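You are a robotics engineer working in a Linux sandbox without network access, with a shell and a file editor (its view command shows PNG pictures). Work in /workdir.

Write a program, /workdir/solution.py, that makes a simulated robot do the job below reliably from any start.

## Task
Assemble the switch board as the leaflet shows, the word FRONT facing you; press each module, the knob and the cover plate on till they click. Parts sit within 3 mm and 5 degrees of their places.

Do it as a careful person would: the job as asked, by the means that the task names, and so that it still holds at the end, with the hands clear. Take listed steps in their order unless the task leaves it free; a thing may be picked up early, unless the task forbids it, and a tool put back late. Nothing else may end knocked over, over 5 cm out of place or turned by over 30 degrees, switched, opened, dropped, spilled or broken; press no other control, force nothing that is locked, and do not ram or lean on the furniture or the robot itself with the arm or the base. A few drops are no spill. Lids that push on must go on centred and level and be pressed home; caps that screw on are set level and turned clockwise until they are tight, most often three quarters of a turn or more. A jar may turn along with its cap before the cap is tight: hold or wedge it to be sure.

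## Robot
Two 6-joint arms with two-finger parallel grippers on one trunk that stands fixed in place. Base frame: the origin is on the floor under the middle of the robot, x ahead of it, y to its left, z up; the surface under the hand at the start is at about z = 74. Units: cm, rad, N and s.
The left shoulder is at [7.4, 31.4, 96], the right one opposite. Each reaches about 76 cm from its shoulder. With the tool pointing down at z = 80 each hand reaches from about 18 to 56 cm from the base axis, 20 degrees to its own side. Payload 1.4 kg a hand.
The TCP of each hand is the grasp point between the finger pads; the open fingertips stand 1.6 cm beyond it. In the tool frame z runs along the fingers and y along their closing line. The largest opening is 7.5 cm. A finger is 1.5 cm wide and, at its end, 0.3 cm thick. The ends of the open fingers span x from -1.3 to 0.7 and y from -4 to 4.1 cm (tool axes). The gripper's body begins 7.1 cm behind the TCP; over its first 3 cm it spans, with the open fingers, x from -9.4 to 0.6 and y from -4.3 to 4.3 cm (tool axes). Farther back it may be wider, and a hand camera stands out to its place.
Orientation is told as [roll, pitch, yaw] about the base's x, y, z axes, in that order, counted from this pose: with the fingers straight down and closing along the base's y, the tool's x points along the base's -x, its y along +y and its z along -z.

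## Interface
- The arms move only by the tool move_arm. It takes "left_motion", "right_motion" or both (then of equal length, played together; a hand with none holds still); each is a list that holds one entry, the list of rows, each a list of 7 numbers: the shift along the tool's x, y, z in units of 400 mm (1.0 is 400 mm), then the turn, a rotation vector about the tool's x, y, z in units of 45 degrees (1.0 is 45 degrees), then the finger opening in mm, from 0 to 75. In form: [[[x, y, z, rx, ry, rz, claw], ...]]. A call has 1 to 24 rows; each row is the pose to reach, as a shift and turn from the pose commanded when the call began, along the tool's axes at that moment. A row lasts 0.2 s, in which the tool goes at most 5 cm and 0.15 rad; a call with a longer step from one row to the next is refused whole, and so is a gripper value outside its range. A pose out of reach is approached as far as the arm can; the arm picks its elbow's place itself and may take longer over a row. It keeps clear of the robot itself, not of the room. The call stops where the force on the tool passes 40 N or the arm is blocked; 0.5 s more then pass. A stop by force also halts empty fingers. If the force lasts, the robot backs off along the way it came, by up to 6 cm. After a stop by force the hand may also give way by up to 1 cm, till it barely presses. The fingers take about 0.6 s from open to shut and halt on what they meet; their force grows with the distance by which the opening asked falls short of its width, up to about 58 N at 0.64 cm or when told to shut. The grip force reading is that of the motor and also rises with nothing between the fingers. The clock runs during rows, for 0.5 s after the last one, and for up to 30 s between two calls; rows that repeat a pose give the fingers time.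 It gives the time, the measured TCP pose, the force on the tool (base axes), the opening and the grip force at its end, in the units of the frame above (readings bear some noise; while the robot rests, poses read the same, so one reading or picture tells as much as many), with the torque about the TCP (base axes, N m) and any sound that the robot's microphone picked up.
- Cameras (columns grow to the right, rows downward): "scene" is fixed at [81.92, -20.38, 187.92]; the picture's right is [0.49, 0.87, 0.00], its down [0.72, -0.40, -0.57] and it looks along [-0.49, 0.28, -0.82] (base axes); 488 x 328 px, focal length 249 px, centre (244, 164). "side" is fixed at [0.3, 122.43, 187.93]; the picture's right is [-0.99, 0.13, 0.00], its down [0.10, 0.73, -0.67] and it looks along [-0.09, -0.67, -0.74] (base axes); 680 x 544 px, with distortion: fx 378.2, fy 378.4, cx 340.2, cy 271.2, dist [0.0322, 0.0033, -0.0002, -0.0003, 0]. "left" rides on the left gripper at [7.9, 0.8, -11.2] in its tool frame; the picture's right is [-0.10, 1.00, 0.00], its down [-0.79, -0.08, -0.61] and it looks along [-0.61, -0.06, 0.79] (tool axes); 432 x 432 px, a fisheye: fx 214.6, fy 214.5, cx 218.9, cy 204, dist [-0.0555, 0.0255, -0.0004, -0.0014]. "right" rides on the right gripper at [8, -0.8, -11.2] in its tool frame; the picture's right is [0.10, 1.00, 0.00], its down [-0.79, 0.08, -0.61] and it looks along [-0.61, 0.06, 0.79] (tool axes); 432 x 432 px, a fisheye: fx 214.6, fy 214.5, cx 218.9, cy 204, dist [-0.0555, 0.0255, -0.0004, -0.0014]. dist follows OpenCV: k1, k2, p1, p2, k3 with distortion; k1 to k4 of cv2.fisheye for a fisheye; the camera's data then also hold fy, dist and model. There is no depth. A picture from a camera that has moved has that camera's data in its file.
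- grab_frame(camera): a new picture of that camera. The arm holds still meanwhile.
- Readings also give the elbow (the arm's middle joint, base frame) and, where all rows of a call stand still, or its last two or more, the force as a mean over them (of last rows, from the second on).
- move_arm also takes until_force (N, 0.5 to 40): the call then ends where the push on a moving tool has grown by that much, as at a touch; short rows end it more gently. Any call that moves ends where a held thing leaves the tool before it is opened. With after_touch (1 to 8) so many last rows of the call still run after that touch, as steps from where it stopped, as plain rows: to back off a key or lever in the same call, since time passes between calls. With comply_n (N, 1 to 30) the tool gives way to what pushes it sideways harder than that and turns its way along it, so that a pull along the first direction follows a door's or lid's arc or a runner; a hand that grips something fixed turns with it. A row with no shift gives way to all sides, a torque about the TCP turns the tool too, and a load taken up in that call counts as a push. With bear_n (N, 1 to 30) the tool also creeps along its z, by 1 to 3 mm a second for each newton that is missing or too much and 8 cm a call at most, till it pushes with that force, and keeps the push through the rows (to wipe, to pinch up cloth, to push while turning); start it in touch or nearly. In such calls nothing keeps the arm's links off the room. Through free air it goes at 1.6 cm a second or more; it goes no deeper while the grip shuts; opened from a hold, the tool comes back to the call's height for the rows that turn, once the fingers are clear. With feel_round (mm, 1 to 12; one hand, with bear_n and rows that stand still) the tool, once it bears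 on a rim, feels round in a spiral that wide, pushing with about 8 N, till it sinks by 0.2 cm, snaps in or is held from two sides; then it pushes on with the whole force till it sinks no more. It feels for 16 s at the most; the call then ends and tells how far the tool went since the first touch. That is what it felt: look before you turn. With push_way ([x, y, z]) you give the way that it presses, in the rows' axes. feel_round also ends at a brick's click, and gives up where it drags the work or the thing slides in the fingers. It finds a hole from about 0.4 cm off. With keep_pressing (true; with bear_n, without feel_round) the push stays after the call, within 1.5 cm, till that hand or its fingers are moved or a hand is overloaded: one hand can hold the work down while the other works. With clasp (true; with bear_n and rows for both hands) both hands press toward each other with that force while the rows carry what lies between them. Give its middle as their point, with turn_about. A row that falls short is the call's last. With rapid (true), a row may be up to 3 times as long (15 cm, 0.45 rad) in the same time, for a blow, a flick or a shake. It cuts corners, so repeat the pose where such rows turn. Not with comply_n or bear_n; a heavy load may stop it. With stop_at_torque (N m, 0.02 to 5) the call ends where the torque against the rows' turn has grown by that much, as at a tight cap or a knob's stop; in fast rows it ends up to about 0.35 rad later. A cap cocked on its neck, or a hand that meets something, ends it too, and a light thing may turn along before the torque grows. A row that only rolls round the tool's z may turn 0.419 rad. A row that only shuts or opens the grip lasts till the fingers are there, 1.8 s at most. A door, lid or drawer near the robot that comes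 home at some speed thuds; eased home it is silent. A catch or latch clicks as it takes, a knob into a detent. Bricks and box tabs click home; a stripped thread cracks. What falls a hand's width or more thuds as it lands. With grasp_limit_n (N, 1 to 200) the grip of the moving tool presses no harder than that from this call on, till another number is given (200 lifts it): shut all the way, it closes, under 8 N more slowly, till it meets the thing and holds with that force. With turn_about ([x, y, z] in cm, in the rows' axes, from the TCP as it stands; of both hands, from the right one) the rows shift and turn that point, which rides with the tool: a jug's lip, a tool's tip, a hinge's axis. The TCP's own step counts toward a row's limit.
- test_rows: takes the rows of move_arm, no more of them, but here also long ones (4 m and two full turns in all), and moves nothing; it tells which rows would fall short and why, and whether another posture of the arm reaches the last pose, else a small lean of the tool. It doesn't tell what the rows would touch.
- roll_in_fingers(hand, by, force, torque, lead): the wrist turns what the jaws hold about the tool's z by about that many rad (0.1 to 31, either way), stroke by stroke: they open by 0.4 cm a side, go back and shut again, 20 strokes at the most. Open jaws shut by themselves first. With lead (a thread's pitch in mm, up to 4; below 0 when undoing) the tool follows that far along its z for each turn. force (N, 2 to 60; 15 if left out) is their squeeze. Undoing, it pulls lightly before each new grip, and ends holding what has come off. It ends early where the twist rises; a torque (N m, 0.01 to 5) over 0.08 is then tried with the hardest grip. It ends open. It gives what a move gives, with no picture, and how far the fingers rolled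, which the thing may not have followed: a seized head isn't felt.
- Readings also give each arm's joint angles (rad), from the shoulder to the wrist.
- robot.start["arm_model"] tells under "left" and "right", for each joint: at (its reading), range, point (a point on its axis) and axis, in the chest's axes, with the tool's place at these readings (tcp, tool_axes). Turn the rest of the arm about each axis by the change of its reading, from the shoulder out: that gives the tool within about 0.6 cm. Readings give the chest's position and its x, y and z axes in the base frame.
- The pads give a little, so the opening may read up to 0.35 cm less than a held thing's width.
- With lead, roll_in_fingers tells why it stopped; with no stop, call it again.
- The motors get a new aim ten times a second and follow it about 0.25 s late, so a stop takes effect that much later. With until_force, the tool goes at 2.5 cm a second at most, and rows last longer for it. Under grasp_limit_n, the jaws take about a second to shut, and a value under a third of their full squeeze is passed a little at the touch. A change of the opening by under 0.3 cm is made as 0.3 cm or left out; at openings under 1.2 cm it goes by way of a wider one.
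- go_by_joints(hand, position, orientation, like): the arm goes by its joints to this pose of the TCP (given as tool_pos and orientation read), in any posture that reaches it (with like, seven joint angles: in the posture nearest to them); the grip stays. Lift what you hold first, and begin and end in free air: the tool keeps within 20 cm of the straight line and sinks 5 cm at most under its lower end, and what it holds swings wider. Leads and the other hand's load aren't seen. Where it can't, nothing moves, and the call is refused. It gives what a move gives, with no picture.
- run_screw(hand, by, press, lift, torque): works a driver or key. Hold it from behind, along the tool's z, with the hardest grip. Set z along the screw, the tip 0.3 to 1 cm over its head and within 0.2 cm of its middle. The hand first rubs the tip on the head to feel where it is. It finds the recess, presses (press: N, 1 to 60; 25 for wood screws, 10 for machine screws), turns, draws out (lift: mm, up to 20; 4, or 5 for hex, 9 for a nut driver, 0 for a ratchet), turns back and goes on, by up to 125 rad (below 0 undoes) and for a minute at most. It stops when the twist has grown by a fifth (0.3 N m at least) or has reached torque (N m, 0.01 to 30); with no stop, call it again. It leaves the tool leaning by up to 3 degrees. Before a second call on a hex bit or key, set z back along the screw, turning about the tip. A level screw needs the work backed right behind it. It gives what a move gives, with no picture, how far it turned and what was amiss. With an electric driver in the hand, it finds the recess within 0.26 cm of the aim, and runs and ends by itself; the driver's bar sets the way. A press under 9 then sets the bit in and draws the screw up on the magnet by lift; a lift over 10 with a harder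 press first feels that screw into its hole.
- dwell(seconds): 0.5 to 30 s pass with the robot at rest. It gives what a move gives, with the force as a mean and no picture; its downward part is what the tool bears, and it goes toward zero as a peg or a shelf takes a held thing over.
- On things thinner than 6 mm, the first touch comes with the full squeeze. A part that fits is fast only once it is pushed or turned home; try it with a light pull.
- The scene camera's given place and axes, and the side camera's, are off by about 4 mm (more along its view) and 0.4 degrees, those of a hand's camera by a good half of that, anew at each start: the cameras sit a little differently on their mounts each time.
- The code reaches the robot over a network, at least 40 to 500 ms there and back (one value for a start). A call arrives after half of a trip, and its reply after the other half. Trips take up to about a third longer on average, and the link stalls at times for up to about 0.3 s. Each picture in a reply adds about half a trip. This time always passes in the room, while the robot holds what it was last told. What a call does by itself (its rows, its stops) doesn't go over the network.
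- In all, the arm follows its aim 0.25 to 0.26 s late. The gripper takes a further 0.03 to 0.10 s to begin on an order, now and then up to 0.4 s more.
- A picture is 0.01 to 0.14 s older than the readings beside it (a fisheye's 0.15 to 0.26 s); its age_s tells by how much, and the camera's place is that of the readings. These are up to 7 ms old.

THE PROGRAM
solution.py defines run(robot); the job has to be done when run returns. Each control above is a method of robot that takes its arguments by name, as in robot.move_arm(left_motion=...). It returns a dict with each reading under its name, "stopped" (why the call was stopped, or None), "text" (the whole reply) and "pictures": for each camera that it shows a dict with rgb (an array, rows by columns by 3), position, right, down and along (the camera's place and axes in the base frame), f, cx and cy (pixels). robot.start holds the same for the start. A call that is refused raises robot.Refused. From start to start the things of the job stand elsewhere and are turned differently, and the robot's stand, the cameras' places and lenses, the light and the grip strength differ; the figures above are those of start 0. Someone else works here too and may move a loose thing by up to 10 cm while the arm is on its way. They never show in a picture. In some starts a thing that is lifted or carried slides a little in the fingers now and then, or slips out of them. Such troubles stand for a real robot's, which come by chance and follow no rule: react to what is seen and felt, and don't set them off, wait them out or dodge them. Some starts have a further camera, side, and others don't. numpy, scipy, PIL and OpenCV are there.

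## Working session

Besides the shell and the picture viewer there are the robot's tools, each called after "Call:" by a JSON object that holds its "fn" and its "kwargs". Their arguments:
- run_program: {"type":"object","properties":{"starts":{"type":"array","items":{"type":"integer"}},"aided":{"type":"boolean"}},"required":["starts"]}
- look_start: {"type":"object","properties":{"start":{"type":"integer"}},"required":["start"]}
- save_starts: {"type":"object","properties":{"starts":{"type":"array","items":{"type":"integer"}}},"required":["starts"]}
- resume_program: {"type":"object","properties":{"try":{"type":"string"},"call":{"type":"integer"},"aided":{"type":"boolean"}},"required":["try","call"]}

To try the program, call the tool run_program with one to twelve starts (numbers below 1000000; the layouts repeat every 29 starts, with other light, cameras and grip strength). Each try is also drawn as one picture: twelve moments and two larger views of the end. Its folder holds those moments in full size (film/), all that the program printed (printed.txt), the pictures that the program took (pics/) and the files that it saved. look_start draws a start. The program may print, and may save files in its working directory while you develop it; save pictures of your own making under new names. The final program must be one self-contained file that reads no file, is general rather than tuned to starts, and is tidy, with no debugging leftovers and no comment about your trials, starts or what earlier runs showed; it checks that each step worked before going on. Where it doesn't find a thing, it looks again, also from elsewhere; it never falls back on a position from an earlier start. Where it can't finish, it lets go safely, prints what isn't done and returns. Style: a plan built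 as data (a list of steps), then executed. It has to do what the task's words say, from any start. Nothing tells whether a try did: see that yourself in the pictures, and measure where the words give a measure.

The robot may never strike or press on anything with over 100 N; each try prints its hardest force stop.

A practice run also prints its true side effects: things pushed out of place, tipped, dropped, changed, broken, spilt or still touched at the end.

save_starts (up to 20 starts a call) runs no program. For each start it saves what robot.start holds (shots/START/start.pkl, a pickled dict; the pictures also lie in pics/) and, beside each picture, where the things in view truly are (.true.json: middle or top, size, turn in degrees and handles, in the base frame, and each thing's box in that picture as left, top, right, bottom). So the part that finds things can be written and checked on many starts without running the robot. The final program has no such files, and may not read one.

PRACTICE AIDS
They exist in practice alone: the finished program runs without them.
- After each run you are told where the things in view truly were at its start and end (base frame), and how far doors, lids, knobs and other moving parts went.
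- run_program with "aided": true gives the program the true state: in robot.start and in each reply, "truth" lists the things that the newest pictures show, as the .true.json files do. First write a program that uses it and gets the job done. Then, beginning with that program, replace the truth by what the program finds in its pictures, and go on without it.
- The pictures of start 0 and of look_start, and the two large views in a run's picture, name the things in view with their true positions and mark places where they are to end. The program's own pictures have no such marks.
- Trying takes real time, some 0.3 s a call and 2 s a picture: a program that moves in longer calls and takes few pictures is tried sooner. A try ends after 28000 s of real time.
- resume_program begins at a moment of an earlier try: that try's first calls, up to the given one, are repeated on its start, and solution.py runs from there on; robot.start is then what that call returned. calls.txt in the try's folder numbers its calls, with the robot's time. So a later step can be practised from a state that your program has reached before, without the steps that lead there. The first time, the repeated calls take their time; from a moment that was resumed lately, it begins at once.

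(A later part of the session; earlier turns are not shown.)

```bash
cd /workdir; ./lg.sh 062 'TROUBLE|False \[' 150 | head -80; ls; cat lg.sh
```

```text
== /workdir/runs/062_start334
== /workdir/runs/062_start345
 353 False [5.72, 1.55] 
 362 False [5.72, 1.55] 
== /workdir/runs/062_start346
 660 TROUBLE the left arm was stopped short
 662 TROUBLE the outlet slipped out of the fingers
== /workdir/runs/062_start347
 50 False [] 
== /workdir/runs/062_start348
 60 False [] 
 413 False [4.4, 6.59] 
== /workdir/runs/062_start349
== /workdir/runs/062_start350
 234 False [5.72, 1.56] 
1012 TROUBLE the left arm was stopped short
1012 TROUBLE the blank slipped out of the fingers
1232 False [4.19, 0.96] 
== /workdir/runs/062_start351
1195 False [0.0, 4.08] 
1252 TROUBLE the knob is nowhere to be seen
1291 False [0.0, 4.86] 
1390 False [2.83, 4.9] 
1408 False [2.83, 4.9] 
1423 False [2.83, 4.9] 
1445 False [2.87, 4.86] 
1481 False [1.94, 3.93] 
1528 TROUBLE the knob could not be got hold of
1536 False [2.58, 3.59] 
1551 False [2.58, 3.59] 
1593 False [2.6, 4.9] 
1636 False [2.6, 4.9] 
1705 TROUBLE the knob could not be got hold of
1760 False [4.43, 5.11] 
1765 False [4.43, 5.11] 
== /workdir/runs/062_start352
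== /workdir/runs/062_start353
== /workdir/runs/062_start354
 58 TROUBLE the right arm was stopped short
 58 TROUBLE the frame slipped out of the fingers
== /workdir/runs/062_start355
dev
lg.sh
log.txt
looks.pkl
mk.sh
pics
runs
shots
solution.py
src
start0
tools.py
v
#!/bin/sh
# unusual lines of a log
for d in /workdir/runs/$1*; do echo "== $d"; grep -v -E "heard: snap|^ *[0-9]+ +(True|off#|press 1)" $d/log.txt | sed -E 's/ +/ /g; s/ (left )?tilt/ t/; s/ merit [0-9.]+//; s/white switch/W/g; s/ call [0-9]+$//; s/(MOUNT [a-zA-Z ]+)\[.*board/\1/' | grep -E "${2:-.}" | cut -c1-${3:-150}; done
```

```bash
cd /workdir; ./lg.sh 062_start351 '.' 190 | awk '$1>=1150 && $1<=1540' | head -90
```

```text
1176 MOUNT blank  [ 31.24 6.52 -90.53] #198
1176 pick? knob [61.4 0.3 75.2] up [ 0. -0. 1.] t -40 w 2.7 open 4.1 [32.02 30. ] #199
1195 False [0.0, 4.08] 
1252 TROUBLE the knob is nowhere to be seen
1252 RECOVER #212
1264 look#213 hand 0.2 0.3 +knob[62. -1.]
1264 pick? knob [62.4 -0.7 75.3] up [ 0. -0. 1.] t -55 w 2.7 open 4.9 [31.59 30. ] #214
1291 False [0.0, 4.86] 
1316 look#220 hand 0.1 0.1 +knob[67. -1.]
1316 pick? knob [67.1 -1. 75.7] up [-1. 0. 0.] right t -50 w 2.7 open 4.9 [32.79 29.57] #221
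1377 pick? knob [34. 30.8 75.4] up [-1. 0. 0.] t 25 w 2.7 open 4.9 [33.05 30.25] #227
1390 look#227 hand 0.0 0.1 -knob[34. 31.]
1390 False [2.83, 4.9] 
1395 look#228 hand 1.6 0.1 -frame[31. 6.] +frame[28. 7.]
1404 look#230 hand 0.1 0.4 +knob[35. 30.]
1404 pick? knob [35.1 29.8 75.8] up [-1. -0. -0.] t -5 w 2.7 open 4.9 [23.72 36.15] #231
1408 look#231 hand 1.6 0.5 -knob[35. 30.]
1408 False [2.83, 4.9] 
1418 look#234 hand 0.1 0.1 +knob[35. 30.]
1418 pick? knob [35.2 29.9 75.3] up [-1. 0. 0.] t 5 w 2.7 open 4.9 [22.68 37.85] #235
1423 False [2.83, 4.9] 
1423 pick? knob [35.3 29.7 75.3] up [-1. -0. 0.] t 15 w 2.7 open 4.9 [22.24 37.74] #236
1445 False [2.87, 4.86] 
1445 pick? knob [35.1 28.4 75.7] up [-1. -0. -0.] t 20 w 1.7 open 3.9 [21.36 29.57] #241
1481 False [1.94, 3.93] 
1481 pick? knob [35.1 28.5 75.8] up [-1. -0. -0.] t -25 w 2.7 open 3.6 [24.98 30.86] #245
1528 TROUBLE the knob could not be got hold of
1528 RECOVER #251
1531 pick? knob [25.3 30.1 75.3] up [-1. -0. -0.] t 35 w 2.7 open 4.9 [25.33 36.71] #252
1536 look#252 hand 0.0 0.2 -knob[25. 30.]
1536 False [2.58, 3.59] 
```

```bash
cd /workdir; wc -l src/*; cat src/g_job.py
```

```text
  105 src/a_geometry.py
  185 src/b_parts.py
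  176 src/c0_view.py
   89 src/c1_fit.py
  233 src/c2_find.py
   62 src/d0_kinematics.py
  187 src/d1_arm.py
  164 src/e_grasp.py
  182 src/f0_watch.py
  200 src/f1_bench.py
  273 src/g_job.py
 1856 total

# ---------------------------------------------------------------- the job

Step = namedtuple("Step", "skill kind place")
Fitting = namedtuple("Fitting", "seat mend side proud top press_opening")
PRESS_FORCES = (10, 17, 22, 26, 30, 34, 38, 42, 46)
FRONT_FACING = -90
ATTEMPTS, MISFIT = 8, 0.04


def on_frame(x, y, height):
    return pose(None, (x, y, FRAME_TOP + height))


def set_frame(bench, step, tolerance=(2.0, 3.0)):
    """Bring the frame within easy reach of both hands, the word FRONT toward the robot."""
    frame = bench.find(FRAME)[0]
    goals = [pose(about(Z, FRONT_FACING), (min(bench.near_edge(y) - 8.8, 32), y, TABLE)) for y in (7, 5, 9, 3, 11)]
    goal = max(goals, key=lambda goal: (keeps_clear(frame.at(goal), bench.others(frame)), goal[0, 3] > 29))
    for _ in range(3):
        frame = bench.find(FRAME)[0]
        on_tray = any(bases_under(point, bench.others(frame)) for point in apply(frame.pose, 0.9 * FRAME.shape.points[::5]))
        if np.less(apart(frame.pose, goal), tolerance).all() and not on_tray:
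            return
        bench.take(FRAME, [bench.left, bench.right], goal=goal)
    raise Trouble("the frame won't stay in its place")


def fetch(bench, kind, arms, depth):
    """Get a thing into the first arm's hand, held from straight above."""
    holds = last_holds(kind, depth)
    bench.take(kind, arms, last_holds=holds)
    nearest = min(holds, key=lambda hold: apart(hold.tool, inverse(bench.in_hand))[1])
    spin = nearest.tool @ inverse(holds[0].tool)
    bench.in_hand, bench.origin = bench.in_hand @ spin, bench.origin @ spin


def hover(bench, arm, place):
    """Carry the held thing to a pose over the board, and make sure that the board is still there."""
    for _ in range(3):
        planned = bench.find(FRAME)[0].pose
        bench.travel(arm, planned @ place @ inverse(bench.in_hand))
        view = bench.look(arm)
        if bench.known(FRAME) and support(view, [bench.board], bench.others(bench.board))[1][0] < 0.62:
            bench.identify(view, bench.board)
        if bench.known(FRAME) and np.less(apart(bench.board.pose, planned), (1.5, 6)).all():
            return
    raise Trouble("the frame keeps moving")


def seat_module(bench, step):
    """Set one corner of a module into its slot, lead it against the walls and stand it up."""
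    arm, inward = bench.left, -np.sign(step.place[1, 3])
    corner = np.array(step.kind.shape.solids[0].high) * (1, inward, 0)

    def leaning(share, x, y, z):
        rotation = about(Y, (7 if step.kind in SQUARE_MODULES else 12) * share) @ about(X, -6 * inward * share)
        return step.place @ pose(rotation, corner + (0.075 + x, inward * (0.06 + y), BODY + z) - rotation @ corner)

    def tool(*where):
        return bench.board.pose @ leaning(*where) @ inverse(bench.in_hand)

    fetch(bench, step.kind, [arm, bench.right], 0.8)
    hover(bench, arm, leaning(1, -0.2, -0.4, 2.2))
    for push in (0.35, 0.5, 0.65):
        arm.move(tool(1, -0.2, -0.4, 0.9))
        bench.look(arm, trust_grip=True)
        arm.go_on(tool(1, -0.2, -0.4, 0.25))
        bench.look(arm, trust_grip=True)
        arm.go_on(tool(1, -0.2, -0.4, -0.4), tool(1, push, push, -0.6), tool(0, push, push, -0.9), tool(0, -0.075, -0.06, -1.3),
                  pace=0.12)
        bench.look(arm, trust_grip=True)
        if sits(bench, bench.held, step):
            return let_go(bench, arm, 5.7)
        arm.rise(2.5)
        bench.look(arm)
    bench.held.suspect(MISFIT)
    raise Trouble(f"the {step.kind.name} won't go into its slot")


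def seat_knob(bench, step):
    """Lower the knob over the regulator's shaft with a slight shake."""
    arm = bench.left

    def tool(x, y, z):
        return bench.board.pose @ shifted(step.place, (x, y, SHAFT + z)) @ inverse(bench.in_hand)

    fetch(bench, KNOB, [arm, bench.right], 0.3)
    hover(bench, arm, shifted(step.place, (SHAFT + 2) * Z))
    for x, y in ((0, 0), (0.2, 0), (-0.2, 0), (0, 0.2), (0, -0.2)):
        for _ in range(2):
            arm.move(tool(x, y, 0.4), shake=0.8)
            bench.look(arm, trust_grip=True)
        arm.move(tool(x, y, -0.8), pace=0.1, shake=0.6)
        bench.look(arm, trust_grip=True)
        if sits(bench, bench.held, step):
            return let_go(bench, arm, 4.2)
        arm.rise(1.5)
    raise Trouble("the knob won't go onto its shaft")


def seat_cover(bench, step):
    """Dip a corner of the cover past the modules, then its long side, lead it against them and let it tip home."""
    arm, corner = bench.right, np.array([-6.87, 6.22, 0])

    def tool(share, *shift):
        rotation = about(Y, -5 * share) @ about(X, -12)
        return bench.board.pose @ step.place @ pose(rotation, corner + shift - rotation @ corner) @ inverse(bench.in_hand)

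    fetch(bench, COVER, [arm], 0.35)
    hover(bench, arm, shifted(step.place, 4.5 * Z))
    for _ in range(3):
        arm.move(tool(1, -0.5, 0.4, 3.0), shake=0.8)
        for height in (2.0, 1.5):
            bench.look(arm)
            arm.move(tool(1, -0.5, 0.4, height), shake=0.8, trail=arm.trail)
        bench.look(arm)
        sag = arm.trail
        for share, x, y in ((1, -0.5, 0.4), (1, 0.25, 0.4), (0, 0.1, 0.4), (0, -0.1, -0.7)):
            arm.move(tool(share, x, y, 0.35), pace=0.15, shake=0.7, trail=sag)
        for _ in range(4):
            bench.look(arm)
            place = inverse(bench.board.pose @ step.place) @ bench.held.pose
            off, aside = apply(place, corner) - corner, apply(place, -4 * Y)[0]
            if not np.less(np.abs(off), (0.4, 0.35, 0.9)).all() or abs(aside) < 0.06:
                break
            x -= 1.3 * aside
            arm.move(tool(0, x, y, 0.35), pace=0.15, shake=0.7, trail=sag)
        if np.less(np.abs(off), (0.4, 0.35, 0.9)).all():
            let_go(bench, arm, 3.7)
            bench.seated.pose = bench.board.pose @ shifted(step.place, 0.6 * Z)
            return
        arm.rise(2.5)
    raise Trouble("the cover won't go over the modules")


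def off_place(bench, thing, step):
    """How far a thing is from its place on the board."""
    return (inverse(bench.board.pose @ step.place) @ thing.pose)[:3, 3]


def sits(bench, thing, step, play=1.0):
    """Whether a thing has sunk far enough into its place to be pressed home."""
    off = off_place(bench, thing, step)
    askew = min(apart(place, bench.board.pose @ step.place)[1] for place in spun(thing.pose, thing.kind.symmetry))
    return askew < 12 * play and np.abs(off[:2]).max() < 0.5 * play and off[2] < FITTINGS[step.kind].proud + 0.3 * (play - 1)


def let_go(bench, arm, opening):
    bench.seated = bench.held
    bench.release(arm, opening)
    arm.rise(4)


def on_place(bench, step, point, rotation=FINGERS_DOWN):
    """The pose of the tool that has the fingertips at a point near a step's place."""
    return bench.board.pose @ step.place @ pose(rotation, point) @ pose(None, -FINGERTIP * Z)


def straighten(bench, step):
    """Close the fingers round a part that leans in its place, and shake it down."""
    arm, height = bench.left, FITTINGS[step.kind].top + FITTINGS[step.kind].proud - 1.5
    arm.opening = opening = step.kind.grips[0].width + 2
    bench.travel(arm, on_place(bench, step, (height + HOVER) * Z))
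    bench.look(arm)
    arm.move(on_place(bench, step, height * Z), shake=0.5)
    arm.set_fingers(0)
    arm.move(on_place(bench, step, (height - 0.5) * Z), shake=0.8)
    arm.ease_off()
    arm.set_fingers(opening)
    arm.rise(4)


def nudge_cover(bench, step):
    """Push a cover that is caught on the modules toward the middle, from each side in turn, till it drops."""
    arm, leaning = bench.left, about(X, 12) @ about(Z, 180) @ FINGERS_DOWN
    arm.opening = 0
    for side, edge in ((Y, 9.5), (X, 10.9), (-X, 10.1), (-Y, 8.9)) * 2:
        if off_place(bench, bench.seated, step)[2] < 0.4:
            return
        above, beside, against = (on_place(bench, step, (edge + distance) * side + height * Z, leaning)
                                  for distance, height in ((1.4, 4.5), (1.4, 0), (-1.1, 0)))
        with contextlib.suppress(Trouble):
            bench.travel(arm, above)
            bench.look(arm)
            arm.move(beside, shake=0.5)
            arm.move(against, pace=0.1, shake=0.6)
            arm.move(beside)
        arm.rise(4.5)
        bench.look(arm)


def fit_on(bench, step):
    """Seat a thing on the board and press it on till it clicks; if it won't, see to it and try again."""
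    fitting = FITTINGS[step.kind]
    arm, top = getattr(bench, fitting.side), fitting.top
    if not bench.clicked():
        with contextlib.suppress(Trouble):
            bench.find(step.kind)
            if not bench.on_board(bench.things):
                set_frame(bench, step, tolerance=(5.0, 7.0))
        play = 2.6 if bench.vain_presses else 1.0
        bench.seated = next((thing for thing in bench.find(step.kind) if sits(bench, thing, step, play)), None)
        if bench.seated is None or bench.vain_presses > 1:
            bench.vain_presses = 0
            fitting.seat(bench, step)
        else:
            fitting.mend(bench, step)
            bench.travel(arm, on_place(bench, step, (top + 4) * Z))
            bench.look(arm)
    if not bench.clicked():
        arm.set_fingers(fitting.press_opening)
        arm.move(on_place(bench, step, (top + fitting.proud + 0.25) * Z), shake=0.5)
        for _ in range(2):
            arm.pops = 0
            arm.press(on_place(bench, step, top * Z), PRESS_FORCES)
            if not arm.pops:
                break
        arm.rise(4)
    if not bench.clicked():
        bench.vain_presses += 1
        bench.seated.suspect(MISFIT)
        bench.look(arm)
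        raise Trouble(f"the {step.kind.name} did not click")
    bench.mount(bench.seated, step.place)
    bench.look(arm)


FITTINGS = {**dict.fromkeys(PARTS, Fitting(seat_module, straighten, "left", BODY - 0.35, HEAD_TOP, 1.6)),
            KNOB: Fitting(seat_knob, straighten, "left", SHAFT - 0.3, KNOB_TOP, 1.0),
            COVER: Fitting(seat_cover, nudge_cover, "right", 1.5, COVER_TOP, 1.0)}


def module(kind, slot):
    column, row, _ = SLOTS[slot]
    return Step(fit_on, kind, on_frame(column * PITCH, row, -BODY))


PLAN = [
    Step(set_frame, FRAME, None),
    module(WHITE_SWITCH, 0), module(WHITE_SWITCH, 1), module(BLANK, 2), module(WHITE_SWITCH, 3),
    module(REGULATOR, 4),
    module(PILOT_LIGHT, 5), module(RED_SWITCH, 6),
    module(OUTLET, 7),
    module(WHITE_SWITCH, 8), module(BLANK, 9),
    Step(fit_on, KNOB, on_frame(2 * PITCH, BACK_ROW, HEAD_TOP - BODY + 0.1)),
    Step(fit_on, COVER, on_frame(0, 0, 0) @ pose(about(Z, 180))),
]


def carry_out(bench, step):
    """Try a step a few times; returns what went wrong last, or None."""
    for _ in range(ATTEMPTS):
        try:
            return step.skill(bench, step)
        except Trouble as trouble:
            problem = trouble
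        with contextlib.suppress(Trouble):
            bench.recover()
    return problem


def run(robot):
    bench = Bench(robot, [step.kind for step in PLAN])
    with contextlib.suppress(Trouble):
        bench.survey(FIRST_LOOKOUTS)
    for number, step in enumerate(PLAN):
        if problem := carry_out(bench, step):
            print(f"Stopped, as {problem}. Not done:", ", ".join(left.kind.name for left in PLAN[number:]))
            break
    else:
        print("The switch board is assembled.")
    bench.withdraw()
```

```bash
cd /workdir; cat src/f0_watch.py src/f1_bench.py
```

```text
# ---------------------------------------------------------------- keeping track of the things

def lookout(x, y, yaw, tilt):
    """The pose of the tool that has its camera high over a point."""
    rotation = about(Z, yaw) @ about(Y, -tilt) @ FINGERS_DOWN
    return pose(rotation, (x, y, 101) - rotation @ (7.9, 0, -11.2))


LOOKOUTS = [("left", lookout(34, 22, 0, 22)), ("left", lookout(34, 6, -35, 20)), ("left", lookout(24, 8, -45, 0)),
            ("left", lookout(24, 32, 0, 0)), ("left", lookout(36, 42, -15, 20)), ("left", lookout(44, 28, -10, 35)),
            ("right", lookout(35, -28, 0, 20)), ("right", lookout(28, -10, 40, 15)), ("right", lookout(24, -32, 0, 0))]
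FIRST_LOOKOUTS = LOOKOUTS[:4] + LOOKOUTS[6:8]


class Watch:
    """The two arms, and what their cameras have shown of the things on the table."""

    def __init__(self, robot, kinds):
        self.left, self.right = Arm(robot, "left"), Arm(robot, "right")
        self.things, self.expected, self.board_shape = [], Counter([*TRAYS, *kinds]), FRAME.shape
        self.held, self.in_hand, self.seated, self.busy = None, None, None, None
        self.lost_at, self.given_up, self.empty_spots = None, [], []

    def others(self, thing):
        return [other for other in self.things if other is not thing]

    def known(self, kind):
        return [thing for thing in self.things if thing.kind is kind]

    def missing(self):
        return [kind for kind, count in self.expected.items() if len(self.known(kind)) < count]

    def models(self, search, own=None):
        """The looks of the missing things that a search is for, and of one more kind."""
        return [Thing(kind, shape=self.board_shape if kind is FRAME else None)
                for kind in search.kinds if kind is own or kind in self.missing()]

    def travel(self, arm, tool):
        if self.busy is not arm:
            self.park(self.right if arm is self.left else self.left)
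            self.busy = arm
        load = apply(self.in_hand, self.held.shape.points[::7]) + self.held.kind.sag * Z if self.held else None
        travel(arm, tool, self.others(self.held), load)

    def park(self, arm):
        side = 1 if arm is self.left else -1
        travel(arm, pose(about(Z, 20 * side) @ FINGERS_DOWN, (28, 44 * side, 96)), self.things)

    def calibrate(self, arm, tray):
        """Learn how a hand truly leans from the outline of a tray below it."""
        view, search, tries = arm.view(), SEARCH_FOR[tray], []
        expected, spread = view.tool, arm.doubt(view.tool)[0]
        for pitch in (0, -0.07, 0.07):
            view.tool = start = nudged(expected, spread[4] / spread[4, 4] * pitch)
            for spot in odd_spots(view, search, [])[:2]:
                view.tool = start
                guess = guesses(view, search, [Thing(tray, slack=ANYWHERE)], [], spot)[0]
                after = fit(view, [guess], spread, (18, *WIDE_FIT))
                tries.append((*rating(view, guess, []), guess, view.tool, after))
        _, believable, guess, found, after = max(tries, key=lambda entry: entry[0], default=[None] * 5)
        if believable:
            arm.learn(expected, found, after)
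            self.things.append(Thing(tray, guess.pose))
        return believable

    def check_grip(self, arm):
        if self.held and arm.gap < EMPTY_GAP:
            lost, self.held = self.held, None
            self.things, self.lost_at = self.others(lost), arm.tool[:3, 3]
            raise Trouble(f"the {lost.kind.name} slipped out of the fingers")

    def look(self, arm, trust_grip=False):
        """Take a picture, and bring the hand's pose and the list of things up to date."""
        self.check_grip(arm)
        view = arm.view()
        if self.held:
            self.held.pose = view.tool @ self.in_hand
        shown = [thing for thing in self.things
                 if view.share_in_sight(thing) > 0.2 and not (trust_grip and thing is self.held)]
        expected, doubted = view.tool, []
        if shown:
            hidden = [thing for thing in self.things if thing not in shown]
            doubted, spread = align(view, shown, hidden, arm.doubt(expected)[0], arm.local_error is None)
            arm.learn(expected, view.tool, spread)
        if self.held in shown:
            self.in_hand = inverse(view.tool) @ self.held.pose
        elif self.held:
            self.held.pose = view.tool @ self.in_hand
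        if (wood := view.wood_by_frame(self.things)) is not None:
            arm.woods.append(wood)
        self.revise(view, doubted)
        return view

    def revise(self, view, doubted):
        """Check on the things that are in doubt, and search the picture for those that are missing."""
        if any(kind in SQUARE_MODULES for kind in self.missing()):
            doubted += [thing for thing in self.things if thing.kind in SQUARE_MODULES and thing not in doubted]
        for thing in self.others(self.held):
            if thing.crosswise > 0:
                thing.pose, thing.crosswise = spun(thing.pose, 4)[1], -thing.crosswise
        if COVER in self.missing() and self.known(COVER_TRAY) and (cover := by_outline(view, self.things)):
            self.things.append(cover)
        for thing in doubted:
            (self.follow if thing.kind in TRAYS else self.identify)(view, thing)
        for search in SEARCHES[1:]:
            self.discover(view, search)

    def discover(self, view, search):
        tried = []
        while len(tried) < 20 and (models := self.models(search)):
            spots = [spot for spot in odd_spots(view, search, self.things) if all(reach2d(spot, old) > 1.2 for old in tried)]
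            if not spots:
                return
            tried.append(spots[0])
            if models[0].kind in PARTS and COVER_TRAY in bases_under(spots[0], self.things):
                continue
            if view.overlooks(models[0].at(resting(models[0].kind, UPRIGHT, spots[0], TABLE))):
                thing, believable = recognise(view, models, self.things, spots[0])
                if believable and view.overlooks(thing) and self.may_be(thing):
                    self.things.append(thing)

    def may_be(self, thing):
        """Whether a newly seen thing is neither inside the frame nor where the fingers have closed on nothing."""
        return ((thing.slack is ANYHOW or keeps_clear(thing, self.known(FRAME), -0.3))
                and all(reach2d(thing.middle, spot) > 2 for spot in self.empty_spots))

    def strike_off(self, thing):
        self.things, self.lost_at = self.others(thing), thing.middle

    def follow(self, view, tray):
        """Find a tray anew, in case it has been moved."""
        others = self.others(tray)
        rival, believable = recognise(view, [Thing(tray.kind)], others, tray.middle, tries=4)
        if believable and rating(view, rival, others)[0] > 2 * rating(view, tray, others)[0]:
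            tray.pose = rival.pose

    def identify(self, view, thing):
        """Where a thing is well in sight, find anew what it is and how it lies, or strike it off if it is gone.

        A guess that was ousted comes back only with a greater lead than it lost by."""
        others = self.others(thing)
        if thing is self.held or not view.overlooks(thing) or support(view, [thing], others)[0] < 0.2 * len(thing.shape.points):
            return
        stands = tenable(view, thing, others)
        if stands and thing is self.seated:
            return
        rival, believable = recognise(view, self.models(SEARCH_FOR[thing.kind], thing.kind), others, thing.middle)
        passable = not stands and tenable(view, rival, others, 0.25 if thing.kind is FRAME else 0.55)
        if alike(rival, thing) and (believable or passable):
            thing.pose = min(twins(rival), key=lambda twin: apart(twin, thing.pose)[1])
        elif believable:
            rival.ousted, rival.lead = thing, rating(view, rival, others)[0] / (1 + rating(view, thing, others)[0])
            needed = np.clip(thing.lead, 1.05, 2.5) if thing.ousted and alike(rival, thing.ousted) else 1.05
            by_marks = rival.kind in SQUARE_MODULES and thing.kind in SQUARE_MODULES and rival.pose[2, 2] > 0.9
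            if by_marks or rival.lead > needed:
                self.things = [*others, rival]
        elif not stands:
            self.strike_off(thing)

    def survey(self, lookouts):
        for side, tool in lookouts:
            arm, tray = (self.left, MODULE_TRAY) if side == "left" else (self.right, COVER_TRAY)
            if self.held and arm is not self.busy:
                continue
            arm.opening = arm.opening if self.held else WIDE_OPEN
            self.travel(arm, tool)
            if self.known(tray) or self.calibrate(arm, tray):
                self.look(arm)

    def find(self, kind):
        """The things of a kind; if anything has gone missing, look round, first where it was lost."""
        near = (40, 20) if self.lost_at is None else self.lost_at
        if not self.known(kind) or not self.held and self.missing() != self.given_up:
            for entry in sorted(LOOKOUTS, key=lambda entry: reach2d(entry[1][:3, 3], near)):
                if not self.known(kind) or not self.held and self.missing():
                    self.survey([entry])
            self.given_up = self.missing()
        if not self.known(kind):
            self.empty_spots = []
            raise Trouble(f"the {kind.name} is nowhere to be seen")
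        return self.known(kind)

# ---------------------------------------------------------------- handling things

def last_holds(kind, depth):
    """The holds from straight above in which a thing can be fitted."""
    hold = hold_of(kind.grips[0], 1, 0, depth)
    return [hold._replace(tool=rotation @ hold.tool) for rotation in spun(pose(), kind.symmetry)]


class Bench(Watch):
    """Takes things up and sets them down."""

    def __init__(self, robot, kinds):
        super().__init__(robot, kinds)
        self.origin, self.opening, self.misses, self.vain_presses = None, None, [], 0

    @property
    def board(self):
        if not self.known(FRAME):
            raise Trouble("the frame is not where it was")
        return self.known(FRAME)[0]

    def clicked(self):
        """Whether the thing that sits on the board has clicked since it was picked up."""
        return self.seated is not None and self.left.clicks + self.right.clicks > 0

    def on_board(self, things):
        """Those of some things that lie loose on the board."""
        return [thing for thing in things if thing.kind in FITTED and FRAME in bases_under(thing.middle, self.things)]

    def near_edge(self, y):
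        """How far out the table is free of trays, to either side of a y."""
        points = [apply(tray.pose, tray.shape.points) for tray in self.things if tray.kind in TRAYS]
        return min((x for x, side, _ in itertools.chain(*points) if abs(side - y) < 10), default=math.inf)

    def spots(self, kind):
        """Places on the table where a thing may be set down to be taken anew."""
        ys, distance = {FRAME: ((7, 13, 1, -4), 11), COVER: ((-28, -34), 11)}.get(kind, ((30, 37, 23, 44, 50), 8.5))
        spots = [(min(self.near_edge(y) - distance, 34), y) for y in ys]
        spots += list(itertools.product((41, 48), (43, 50))) if kind in PARTS else []
        return [spot for spot in spots if not self.missing() or self.lost_at is None or reach2d(spot, self.lost_at) > 6]

    def plan(self, things, arms, levels, **ending):
        """The thing that is easiest to take and its first move, or None."""
        for margins in levels:
            routers = [Router(thing, self.others(thing), arms, margins, self.misses, **ending) for thing in things]
            for spot in (None, *self.spots(things[0].kind)):
                moves = [(router.thing, move) for router in routers if (move := router.first_move(spot))]
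                if moves:
                    return max(moves, key=lambda entry: entry[1].merit)
        return None

    def make_room(self, thing, levels):
        """A part near a thing and the move that takes it out of the way, or None."""
        parts = [(thing.shape.distance(apply(inverse(thing.pose), part.middle)), part)
                 for part in self.others(thing) if part.kind in PARTS]
        for distance, part in sorted(parts, key=lambda entry: entry[0]):
            for margins, spot in itertools.product(levels, self.spots(part.kind)[::-1]):
                if distance < 7 and reach2d(spot, thing.middle) > thing.shape.radius + 9:
                    router = Router(part, self.others(part), [self.left], margins, self.misses)
                    stations = [(station, 0) for rest in part.kind.rests for station in router.stations(rest, spot)]
                    if stations and (move := router.best_move(part.pose, stations)):
                        return part, move
        return None

    def take(self, kind, arms, **ending):
        """Move a thing on, grasp by grasp, till it rests at the goal or is held in one of the last holds."""
        if self.held:
            self.recover()
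        for _ in range(8):
            things = self.on_board(self.find(kind)) or self.known(kind)
            planned = (self.plan(things, arms, MARGINS, **ending) or self.make_room(things[0], MARGINS)
                       or self.plan(things, arms, GRAZING, **ending) or self.make_room(things[0], GRAZING))
            if not planned:
                self.survey(LOOKOUTS[:2])
                raise Trouble(f"there is no way to take the {kind.name}")
            thing, move = planned
            if self.pick(thing, move):
                if move.target is None:
                    return
                self.put(move.arm, move.target)
                if move.target is ending.get("goal"):
                    return
        raise Trouble(f"the {kind.name} could not be got hold of")

    def pick(self, thing, move):
        """Grasp a thing and lift it; tells whether that worked."""
        arm, planned, hold = move.arm, thing.pose, move.hold.tool

        def still_there():
            return thing in self.things and np.less(apart(thing.pose, planned), (1.2, 12)).all()

        arm.opening = move.opening
        self.travel(arm, shifted(planned @ hold, HOVER * Z))
        view = self.look(arm)
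        if still_there():
            self.identify(view, thing)
        if not still_there():
            return False
        arm.move(shifted(thing.pose @ hold, 3.2 * Z))
        self.look(arm)
        if not still_there():
            arm.rise(HOVER)
            return False
        arm.go_on(thing.pose @ hold)
        self.look(arm)
        for tolerance, sagging in ((0.25, False), (0.35, True)):
            if apart(arm.tool, thing.pose @ hold)[0] > tolerance and still_there():
                arm.move(thing.pose @ hold, shake=0.8, trail=sagging * arm.trail)
                self.look(arm)
        askew = difference(inverse(thing.pose @ hold) @ arm.tool, np.eye(4))
        arm.set_fingers(0)
        missed = abs(arm.gap + PAD_GIVE - move.hold.width) > 0.22 or thing not in self.things
        if missed:
            self.misses.append(arm.tool)
            if arm.gap < EMPTY_GAP and thing.kind in PARTS:
                self.strike_off(thing)
                self.empty_spots.append(thing.middle)
        elif thing.slack is RESTING:
            thing.suspect(np.abs(hold[:3, 1]) @ (X - Y) * (arm.gap + PAD_GIVE - np.mean(2 * thing.shape.bounds[1, :2])))
        if missed or thing.crosswise > 0:
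            arm.set_fingers(move.opening)
            arm.rise(HOVER)
            self.look(arm)
            return False
        self.in_hand = inverse(hold @ nudged(np.eye(4), askew * (1, 0, 1, 0, 1, 0)))
        self.held, self.origin, self.opening, self.seated, thing.slack = thing, thing.pose, move.opening, None, IN_HAND
        self.left.clicks = self.right.clicks = 0
        board = bases_under(thing.middle, self.things).get(FRAME)
        arm.rise(HOVER + thing.kind.sag)
        view = self.look(arm)
        if board and support(view, [board], self.others(board))[1][0] < LEAST_SUPPORT[FRAME]:
            self.set_down(arm, self.origin)
            raise Trouble(f"the board comes up with the {thing.kind.name}")
        return True

    def release(self, arm, opening):
        self.held.pose = arm.tool @ self.in_hand
        arm.ease_off()
        arm.set_fingers(opening)
        self.held.slack, self.held = ANYHOW, None

    def put(self, arm, place):
        thing = self.held
        self.travel(arm, shifted(place, (3.5 + thing.kind.sag) * Z) @ inverse(self.in_hand))
        self.look(arm)
        if place is not self.origin and not keeps_clear(thing.at(place), self.others(thing), 0):
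            raise Trouble(f"the place for the {thing.kind.name} is not free")
        self.set_down(arm, place)

    def set_down(self, arm, place):
        thing = self.held
        arm.move(shifted(place, -0.35 * Z) @ inverse(self.in_hand), pace=0.3)
        self.release(arm, self.opening)
        thing.pose = shifted(place, (thing.pose - place)[:3, 3] * (1, 1, 0))
        thing.slack = slack_at(thing, self.things)
        arm.rise(HOVER)
        self.look(arm)

    def mount(self, thing, place):
        """From now on a thing is a part of the board, at a place in the board's frame."""
        board, offset = self.board, place[:3, 3]
        solids = [solid for solid in board.shape.solids
                  if not (solid.paint == SHADE and np.all((offset > solid.low)[:2] & (offset < solid.high)[:2]))]
        solids += [solid._replace(low=offset + solid.low, high=offset + solid.high)
                   for solid in thing.shape.solids if offset[2] + solid.high[2] > FRAME_TOP + 0.1]
        board.shape = self.board_shape = Shape(solids, 0.35)
        mounted = [thing, *self.on_board(self.known(thing.kind))]
        self.things, self.seated = [other for other in self.things if other not in mounted], None
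        self.expected[thing.kind] -= 1
        self.misses, self.empty_spots, self.vain_presses = [], [], 0

    def recover(self):
        """After trouble: get the hand clear, and put down what it still holds, off the board if that can be."""
        arm = self.busy
        if arm:
            with contextlib.suppress(Trouble):
                self.check_grip(arm)
            arm.rise(HOVER)
            self.look(arm)
        if self.held:
            level = self.origin[:3, :3]
            places = [resting(self.held.kind, about(Z, yaw) @ level, spot, TABLE)
                      for spot in self.spots(self.held.kind) for yaw in range(0, 360, 45)]
            places = [place for place in places if keeps_clear(self.held.at(place), self.others(self.held))]
            places.insert(len(places) if self.on_board([self.held.at(self.origin)]) else 0, self.origin)
            self.put(arm, max(places, key=lambda place: min(0.04, *(
                arm.margin(shifted(place, height * Z) @ inverse(self.in_hand)) for height in (-0.35, 3.5)))))

    def withdraw(self):
        """Leave nothing in the hands, and take them away."""
        arm = self.busy or self.left
        if self.held:
            with contextlib.suppress(Trouble):
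                arm.sink()
            with contextlib.suppress(Trouble):
                self.release(arm, self.opening)
                arm.rise(HOVER)
        with contextlib.suppress(Trouble):
            self.park(arm)
```

```bash
cd /workdir; cat src/e_grasp.py src/d1_arm.py
```

```text
# ---------------------------------------------------------------- choosing grasps and ways

Hold = namedtuple("Hold", "tool width merit")
Move = namedtuple("Move", "merit arm hold opening target")
Margins = namedtuple("Margins", "floor things joints")
MARGINS = [Margins(0.3, 0.5, 0.2), Margins(0.25, 0.3, 0.14), Margins(0.08, 0.1, 0.08)]
GRAZING = [Margins(-0.2, -0.15, 0.05), Margins(-0.2, -0.5, 0.03)]
HOVER = 5.0
CAMERA, WRIST = (8.5, 0, -11.7), (-4.4, 0, -16.6)
PLAYS = (0.6, 0.9, 1.4, 2.2)
BODY_FRONT, WORK_AREA_END = 17.0, 72.0
APPROACH_ANGLES = [sign * angle for angle in (0, 10, 20, 30, 40, 55, 65, 75, 85) for sign in (1, -1)][1:]


def hold_of(grip, sign, angle, depth, merit=0.0):
    """The tool's pose on a thing: closing along a grip's axis, the fingertips some depth past its point."""
    way = about(grip.axis, angle) @ (X if grip.axis[2] else -Z)
    axes = np.array([np.cross(sign * grip.axis, way), sign * grip.axis, way]).T
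    return Hold(pose(axes, grip.point + axes @ (0.1, 0, depth - FINGERTIP)), grip.width, merit)


def all_holds(thing):
    """The holds on those of its kind's grips that a thing has; one of the frame's is a module that it gets later."""
    return [hold_of(grip, sign, angle + half_turn, depth, grip.merit + depth - grip.depths[0])
            for grip in thing.kind.grips if thing.shape.distance(np.array(grip.point)) < 0 for depth in grip.depths
            for sign in (1, -1) for angle in APPROACH_ANGLES for half_turn in (0, 180)]


@functools.cache
def hand_points(gap):
    """Points on the fingers, the gripper's body, the camera and the wrist, and the room that each one needs."""
    points = [(x, y, -7.1) for x in np.linspace(-9.6, 0.6, 5) for y in np.linspace(-4.3, 4.3, 5)]
    for side in (-1, 1):
        sections = finger_sections(gap, side)
        for lower, upper, spacing in zip(sections, sections[1:], (0.5, 0.75, 1, 1.6)):
            for section in np.linspace(lower, upper, round(1.6 / spacing), endpoint=False):
                count = 2 + int(np.ptp(section[:, 0]) / spacing)
                points += list(np.linspace(section[:2], section[2:], count).reshape(-1, 3))
    points = np.array([*points, (4, 0, -11.7), CAMERA, WRIST])
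    return points, 0.05 * (FINGERTIP - points[:, 2]) + np.r_[np.zeros(len(points) - 2), 1.5, 1.5]


def room(tools, gap, things, load=None, floor=TABLE):
    """For each pose of the tool, how far the hand and its load keep from the table, the robot and the things."""
    points, needs = hand_points(round(gap, 1))
    if load is not None:
        points, needs = np.vstack([points, load]), np.r_[needs, np.full(len(load), 0.7)]
    tools = np.asarray(tools)
    points = points @ tools[:, :3, :3].transpose(0, 2, 1) + tools[:, None, :3, 3]
    distance = np.min([points[..., 2] - floor, points[..., 0] - BODY_FRONT, WORK_AREA_END - points[..., 0]], axis=0)
    for thing in things:
        local = apply(inverse(thing.pose), points)
        near = (np.abs(local - thing.shape.middle) < thing.shape.bounds[1] - thing.shape.middle + 3).all(-1)
        if near.any():
            distance[near] = np.minimum(distance[near], thing.shape.bulk.distance(local[near]))
    return (distance - needs).min(1)


class Router:
    """Finds a way for a thing, on which it is set down and taken anew as often as need be.

    The way ends with the thing at a goal pose or, where last holds are given, in one of them.
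    Misses are poses of the tool at which a grasp has failed."""

    def __init__(self, thing, others, arms, margins, misses, goal=None, last_holds=()):
        self.thing, self.others, self.arms, self.margins = thing, others, arms, margins
        self.misses, self.goal = misses, goal
        self.holds, self.last_count = [*last_holds, *all_holds(thing)], len(last_holds)
        self.tools = np.array([hold.tool for hold in self.holds])

    def from_above(self, place):
        """Which holds close sideways and come from above."""
        up = place[2, :3] @ self.tools[:, :3, :3]
        return (np.abs(up[:, 1]) < 0.2) & (up[:, 0] > -0.87) & (up[:, 0] < 0.6) & (up[:, 2] < 0)

    def rate(self, arm, place, numbers):
        """Merit and opening of those holds that the arm can take on the thing at a place."""
        by_width, rated = {}, {}
        for number in numbers:
            tool = place @ self.tools[number]
            margin = arm.margin(tool)
            margin = min(margin, arm.margin(shifted(tool, HOVER * Z))) if margin > self.margins.joints else margin
            if margin > self.margins.joints:
                by_width.setdefault(self.holds[number].width, []).append((number, tool, margin))
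        trays = [thing for thing in self.others if not thing.kind.grips]
        loose = [thing for thing in self.others if thing.kind.grips]
        for width, group in by_width.items():
            tools = [tool for _, tool, _ in group]
            below, beside = room(tools, width, trays), room(tools, width, loose, floor=0)
            for opening in (min(width + play, WIDE_OPEN) for play in PLAYS):
                below = np.minimum(below, room(tools, opening, trays))
                beside = np.minimum(beside, room(tools, opening, loose, floor=0))
                own = room(tools, opening, [self.thing.at(place)], floor=0)
                around = np.minimum(beside, own)
                for index in np.flatnonzero((below > self.margins.floor) & (around > self.margins.things) & (own > 0)):
                    number, tool, margin = group[index]
                    merit = (self.holds[number].merit + 2 * min(below[index], 0.6) + 3 * min(around[index], 0.9)
                             + 2 * min(margin, 0.45) - 1.5 * tool[2, 2]
                             - 2 * sum(np.less(apart(tool, miss), (2, 35)).all() for miss in self.misses))
                    rated[number] = max((merit, opening), rated.get(number, ()))
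        return rated

    def best_move(self, place, targets):
        """The best move to one of the targets, given as (pose, merit); with no targets, into a last hold."""
        for arm in self.arms if targets else self.arms[:1]:
            fitting = [self.from_above(target) for target, _ in targets] or [np.arange(len(self.holds)) < self.last_count]
            starts = self.rate(arm, place, np.flatnonzero(self.from_above(place) & np.any(fitting, axis=0)))
            best = sorted(starts, key=lambda number: -starts[number][0])[:40]
            moves = [] if targets else [Move(starts[n][0], arm, self.holds[n], starts[n][1], None) for n in best]
            for (target, worth), fits in zip(targets, fitting):
                moves += [Move(starts[n][0] + (merit + worth) / 2, arm, self.holds[n], starts[n][1], target)
                          for n, (merit, _) in self.rate(arm, target, [n for n in best if fits[n]]).items()]
            if moves:
                return max(moves, key=lambda move: move.merit)
        return None

    def stations(self, rest, spot):
        """The free poses of the thing at a spot on the table, in one of its rests."""
        places = [resting(self.thing.kind, about(Z, yaw) @ rest, spot, TABLE) for yaw in range(0, 360, 30)]
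        return [place for place in places if keeps_clear(self.thing.at(place), self.others)]

    def first_move(self, spot):
        """The first move of the shortest way by a spot on the table, or None."""
        targets = [] if self.goal is None else [(self.goal, 0)]
        rests = self.thing.kind.rests + [lean for lean in self.thing.kind.leans if lean[2, 2] > self.thing.pose[2, 2] + 0.5]
        while not (move := self.best_move(self.thing.pose, targets)) and spot:
            onward = [[(station, step.merit) for station in self.stations(rest, spot)
                       if (step := self.best_move(station, targets))] for rest in rests]
            targets, rests = sum(onward, []), [rest for rest, found in zip(rests, onward) if not found]
            if not targets:
                return None
        return move


def keeps_clear(thing, others, margin=0.5):
    """Whether a thing keeps some margin from others, the floors of trays included."""
    points = np.maximum(apply(thing.pose, thing.shape.points[::3]), (-np.inf, -np.inf, TABLE + TRAY_FLOOR / 2))
    return all(other.shape.distance(apply(inverse(other.pose), points)).min() > margin for other in others
               if reach2d(other.middle, thing.middle) < other.shape.radius + thing.shape.radius + 1)


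def travel(arm, goal, things, load=None, pace=0.9):
    """Go to a pose through free air, in an arch that is high enough."""
    arm.renew_aim()
    arm.local_error = None
    if arm.margin(goal) < 0:
        raise Trouble(f"a pose is out of the {arm.side} arm's reach")
    start, shares = arm.true_pose(arm.aim), np.linspace(0, 1, 17)[1:]
    by_joints = [arm.angles(start) + share * (arm.angles(goal) - arm.angles(start)) for share in shares]
    turns = [arm.tool_at(angles)[:3, :3] for angles in by_joints]
    wanted, ways = min(1.0, 0.8 * room([start, goal], arm.opening, things, load).min()), []
    for arch in (0, 1.5, 3, 5, 8, 12):
        way = []
        for share, rotation, plain in zip(shares, turns, by_joints):
            lift = arch * min(1, 5 * share, 5 * (1 - share))
            angles = arm.angles(pose(rotation, (1 - share) * start[:3, 3] + share * goal[:3, 3] + lift * Z))
            way.append(angles if arm.model.margin(angles) > 0 else plain)
        clear = room([arm.tool_at(angles) for angles in way], arm.opening, things, load).min()
        ways.append((clear, way))
        if clear >= wanted:
            break
    path = arm.eased(max(ways, key=lambda entry: entry[0])[1], pace)
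    arm.send(path + [path[-1]] * 2)


class Trouble(Exception):
    """A step did not go as it should."""


WIDE_OPEN, EMPTY_GAP, PAD_GIVE = 7.5, 0.7, 0.085
JOINT_STIFFNESS = np.array([80, 80, 80, 10, 10, 10])
JOINT_FRICTION = np.array([0.006, 0.012, -0.010, 0.009, -0.009, 0.009])
FADING = (1, 1, -0.85, -0.85, 0.65, 0.65, -0.45, -0.45, 0.25, 0)
BLUISH_LIGHT = (-0.05, 0, 0), (0, 0.07, 0)
POSTURE_ERROR = np.diag(np.square([0.25, 0.25, 0.25, 0.012, 0.012, 0.012]))
READING_ERRORS = np.diag(np.square([0.008, 0.009, 0.016, 0.056, 0.02, 0.033, 0.4, 0.4, 0.4]))


class Arm:
    """Moves one hand. Poses are true ones: the errors of the joints' readings are learnt from pictures."""

    def __init__(self, robot, side):
        self.robot, self.side, self.reply = robot, side, robot.start
        self.model = Kinematics(robot.start, side)
        self.aim, self.aim_is_sure, self.opening = self.reading, True, WIDE_OPEN
        picture = robot.start["pictures"][side]
        self.given_mount, self.woods = inverse(self.reading) @ camera_reading(picture), [wood_tone(picture)]
        self.asides = [View(picture, self.given_mount, self.reading, self.gap, self.wood).fingers_aside(self.gap)]
        offsetting = np.eye(9)
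        offsetting[6:, :6] = -self.model.chain(self.model.angles(pose(FINGERS_DOWN, (44, self.model.base[1], 85))))[1][:3]
        self.errors, self.errors_spread = np.zeros(9), offsetting @ READING_ERRORS @ offsetting.T
        self.local_error, self.clicks, self.pops = None, 0, 0

    @property
    def reading(self):
        rotation = Rotation.from_euler("xyz", self.reply[self.side + "_orientation"]).as_matrix()
        return pose(rotation @ FINGERS_DOWN, self.reply[self.side + "_tool_pos"])

    @property
    def gap(self):
        return self.reply[self.side + "_finger_gap"]

    @property
    def trail(self):
        """How far the joints stay behind their aim."""
        return self.model.angles(self.aim) - self.model.angles(self.reading)

    @property
    def mount(self):
        return shifted(self.given_mount, -np.median(self.asides) * Y)

    @property
    def wood(self):
        """The measure for the camera's colours: the table's tone, or a bluer one if the frame would look white by that."""
        return np.float32(self.woods[0] + np.clip(np.median(self.woods[-9:], axis=0) - self.woods[0], *BLUISH_LIGHT))

    @property
    def tool(self):
        return self.true_pose(self.reading)

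    def tool_at(self, angles):
        """The hand's true pose at some joint readings; the errors are six joints' offsets and a shift."""
        tool = shifted(self.model.tool(angles + self.errors[:6]), self.errors[6:])
        return tool if self.local_error is None else tool @ self.local_error

    def true_pose(self, reading):
        return self.tool_at(self.model.angles(reading))

    def angles(self, tool):
        """The joint readings at which the hand truly has this pose."""
        tool = tool if self.local_error is None else tool @ inverse(self.local_error)
        return self.model.angles(shifted(tool, -self.errors[6:])) - self.errors[:6]

    def margin(self, tool):
        return self.model.margin(self.angles(tool))

    def listen(self, reply):
        self.clicks += bool(re.search("heard:.*(snap|click)", reply["text"]))
        self.pops += bool(re.search("heard:.*pop", reply["text"]))
        return reply

    def view(self):
        picture = self.listen(self.robot.grab_frame(camera=self.side))["pictures"][self.side]
        tool = self.true_pose(camera_reading(picture) @ inverse(self.given_mount))
        view = View(picture, self.mount, tool, self.gap, self.wood)
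        if self.opening == WIDE_OPEN:
            self.asides.append(np.median(self.asides) + view.fingers_aside(self.gap))
        return view

    def doubt(self, tool):
        """How unsure a pose of the hand is, and how that goes with the errors of the readings."""
        motion = np.c_[self.model.chain(self.angles(tool) + self.errors[:6])[1], np.eye(6, 3)]
        shared = self.errors_spread @ motion.T * (self.local_error is None)
        return motion @ shared + POSTURE_ERROR, shared

    def learn(self, expected, found, spread):
        """Take in that a picture shows the hand at another pose than was expected."""
        angles, (before, shared) = self.angles(expected), self.doubt(expected)
        gain = shared @ np.linalg.inv(before)
        self.errors = self.errors + gain @ difference(found, expected)
        self.errors_spread = self.errors_spread - 0.7 * gain @ (before - spread) @ gain.T
        self.local_error = None
        self.local_error = inverse(self.tool_at(angles)) @ found

    def send(self, path, give=4.0):
        """Play joint angles as rows, one every 0.2 s; the hand has to end within some give of the last."""
        for first in range(0, len(path), 24):
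            places, rows = [self.model.tool(angles) for angles in path[first:first + 24]], []
            for place in places:
                step = inverse(self.aim) @ place
                rows.append([*step[:3, 3] / 40, *turn_vector(step[:3, :3]) / (math.pi / 4), 10 * self.opening])
            try:
                self.reply = self.listen(self.robot.move_arm(**{self.side + "_motion": [np.array(rows).tolist()]}))
            except self.robot.Refused as refusal:
                raise Trouble(f"a move of the {self.side} arm was refused") from refusal
            self.aim = places[-1]
            if self.reply["stopped"] or "out of reach" in self.reply["text"] or apart(self.reading, self.aim)[0] > give:
                self.aim, self.aim_is_sure = self.reading, False
                raise Trouble(f"the {self.side} arm was stopped short")

    def renew_aim(self):
        """After a stop, tell the robot outright where the hand is to be, as rows count from the commanded pose."""
        if not self.aim_is_sure:
            turns = Rotation.from_matrix(self.aim[:3, :3] @ FINGERS_DOWN).as_euler("xyz")
            with contextlib.suppress(self.robot.Refused):
                self.reply = self.robot.go_by_joints(hand=self.side, position=self.aim[:3, 3].tolist(),
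                                                     orientation=turns.tolist(), like=self.reply[self.side + "_joint angles"])
                self.aim_is_sure = True

    def eased(self, waypoints, pace=1.0):
        """Rows that lead from the present aim through waypoints, starting and ending gently."""
        waypoints = np.array([self.model.angles(self.aim), *waypoints])
        places = [self.model.tool(angles) for angles in waypoints]
        rows = [max(*np.divide(apart(a, b), (4.2, 7.2)), np.abs(change).max() / 0.15, 1e-6) / pace
                for a, b, change in zip(places, places[1:], np.diff(waypoints, axis=0))]
        progress = np.r_[0, np.cumsum(rows)]
        time = np.linspace(0, 1, math.ceil(1.5 * progress[-1]) + 2)[1:]
        wanted = progress[-1] * time ** 2 * (3 - 2 * time)
        return list(np.array([np.interp(wanted, progress, column) for column in waypoints.T]).T)

    def line(self, start, goal):
        """Joint angles along the straight way to a pose."""
        if self.margin(goal) < 0:
            raise Trouble(f"a pose is out of the {self.side} arm's reach")
        return [self.angles(blend(start, goal, share)) for share in (0.25, 0.5, 0.75, 1)]

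    def move(self, *goals, pace=0.4, shake=0.0, trail=0.0):
        """Go straight from pose to pose, aiming off by a trail; a fading shake frees the joints from their friction."""
        starts = (self.tool_at(self.model.angles(self.aim) - trail), *goals)
        path = self.eased(np.vstack([self.line(start, goal) for start, goal in zip(starts, goals)]) + trail, pace)
        ending = FADING if shake else (0, 0)
        self.send(path + [path[-1] + shake * share * JOINT_FRICTION for share in ending])

    def go_on(self, *goals, pace=0.3):
        self.move(*goals, pace=pace, trail=self.trail)

    def set_fingers(self, opening):
        self.opening = min(opening, WIDE_OPEN)
        self.send([self.model.angles(self.aim)] * 4)

    def rise(self, height):
        """Go straight up, as nearly as the joints' ranges allow."""
        start, goal = self.true_pose(self.aim), shifted(self.tool, height * Z)
        way = [self.angles(blend(start, goal, share)) for share in (0.25, 0.5, 0.75, 1)]
        path = self.eased(np.clip(way, *(self.model.limits + (0.02, -0.02)).T), 0.4)
        self.send(path + path[-1:] * 2)

    def sink(self):
        """Go down till the hand, or what it holds, rests on something."""
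        height = math.inf
        while self.tool[2, 3] < height - 0.4:
            height = self.tool[2, 3]
            self.go_on(shifted(self.tool, -1.5 * Z))

    def ease_off(self):
        """Stay where the hand is, and press no more."""
        self.send(self.eased([self.model.angles(self.reading)], 0.5))

    def press(self, tool, forces):
        """Press straight down over a pose, harder and harder, till something clicks or the robot won't go on."""
        clicks = self.clicks
        with contextlib.suppress(Trouble):
            for force in forces:
                angles = self.angles(shifted(tool, (self.tool[2, 3] - tool[2, 3]) * Z))
                angles -= force * self.model.chain(angles)[1][2] / 100 / JOINT_STIFFNESS
                self.send(self.eased([angles], 0.3) + [angles], give=math.inf)
                if self.clicks > clicks or self.tool[2, 3] < tool[2, 3] - 1.5:
                    break
        with contextlib.suppress(Trouble):
            self.move(shifted(tool, (self.tool[2, 3] - tool[2, 3]) * Z))
```

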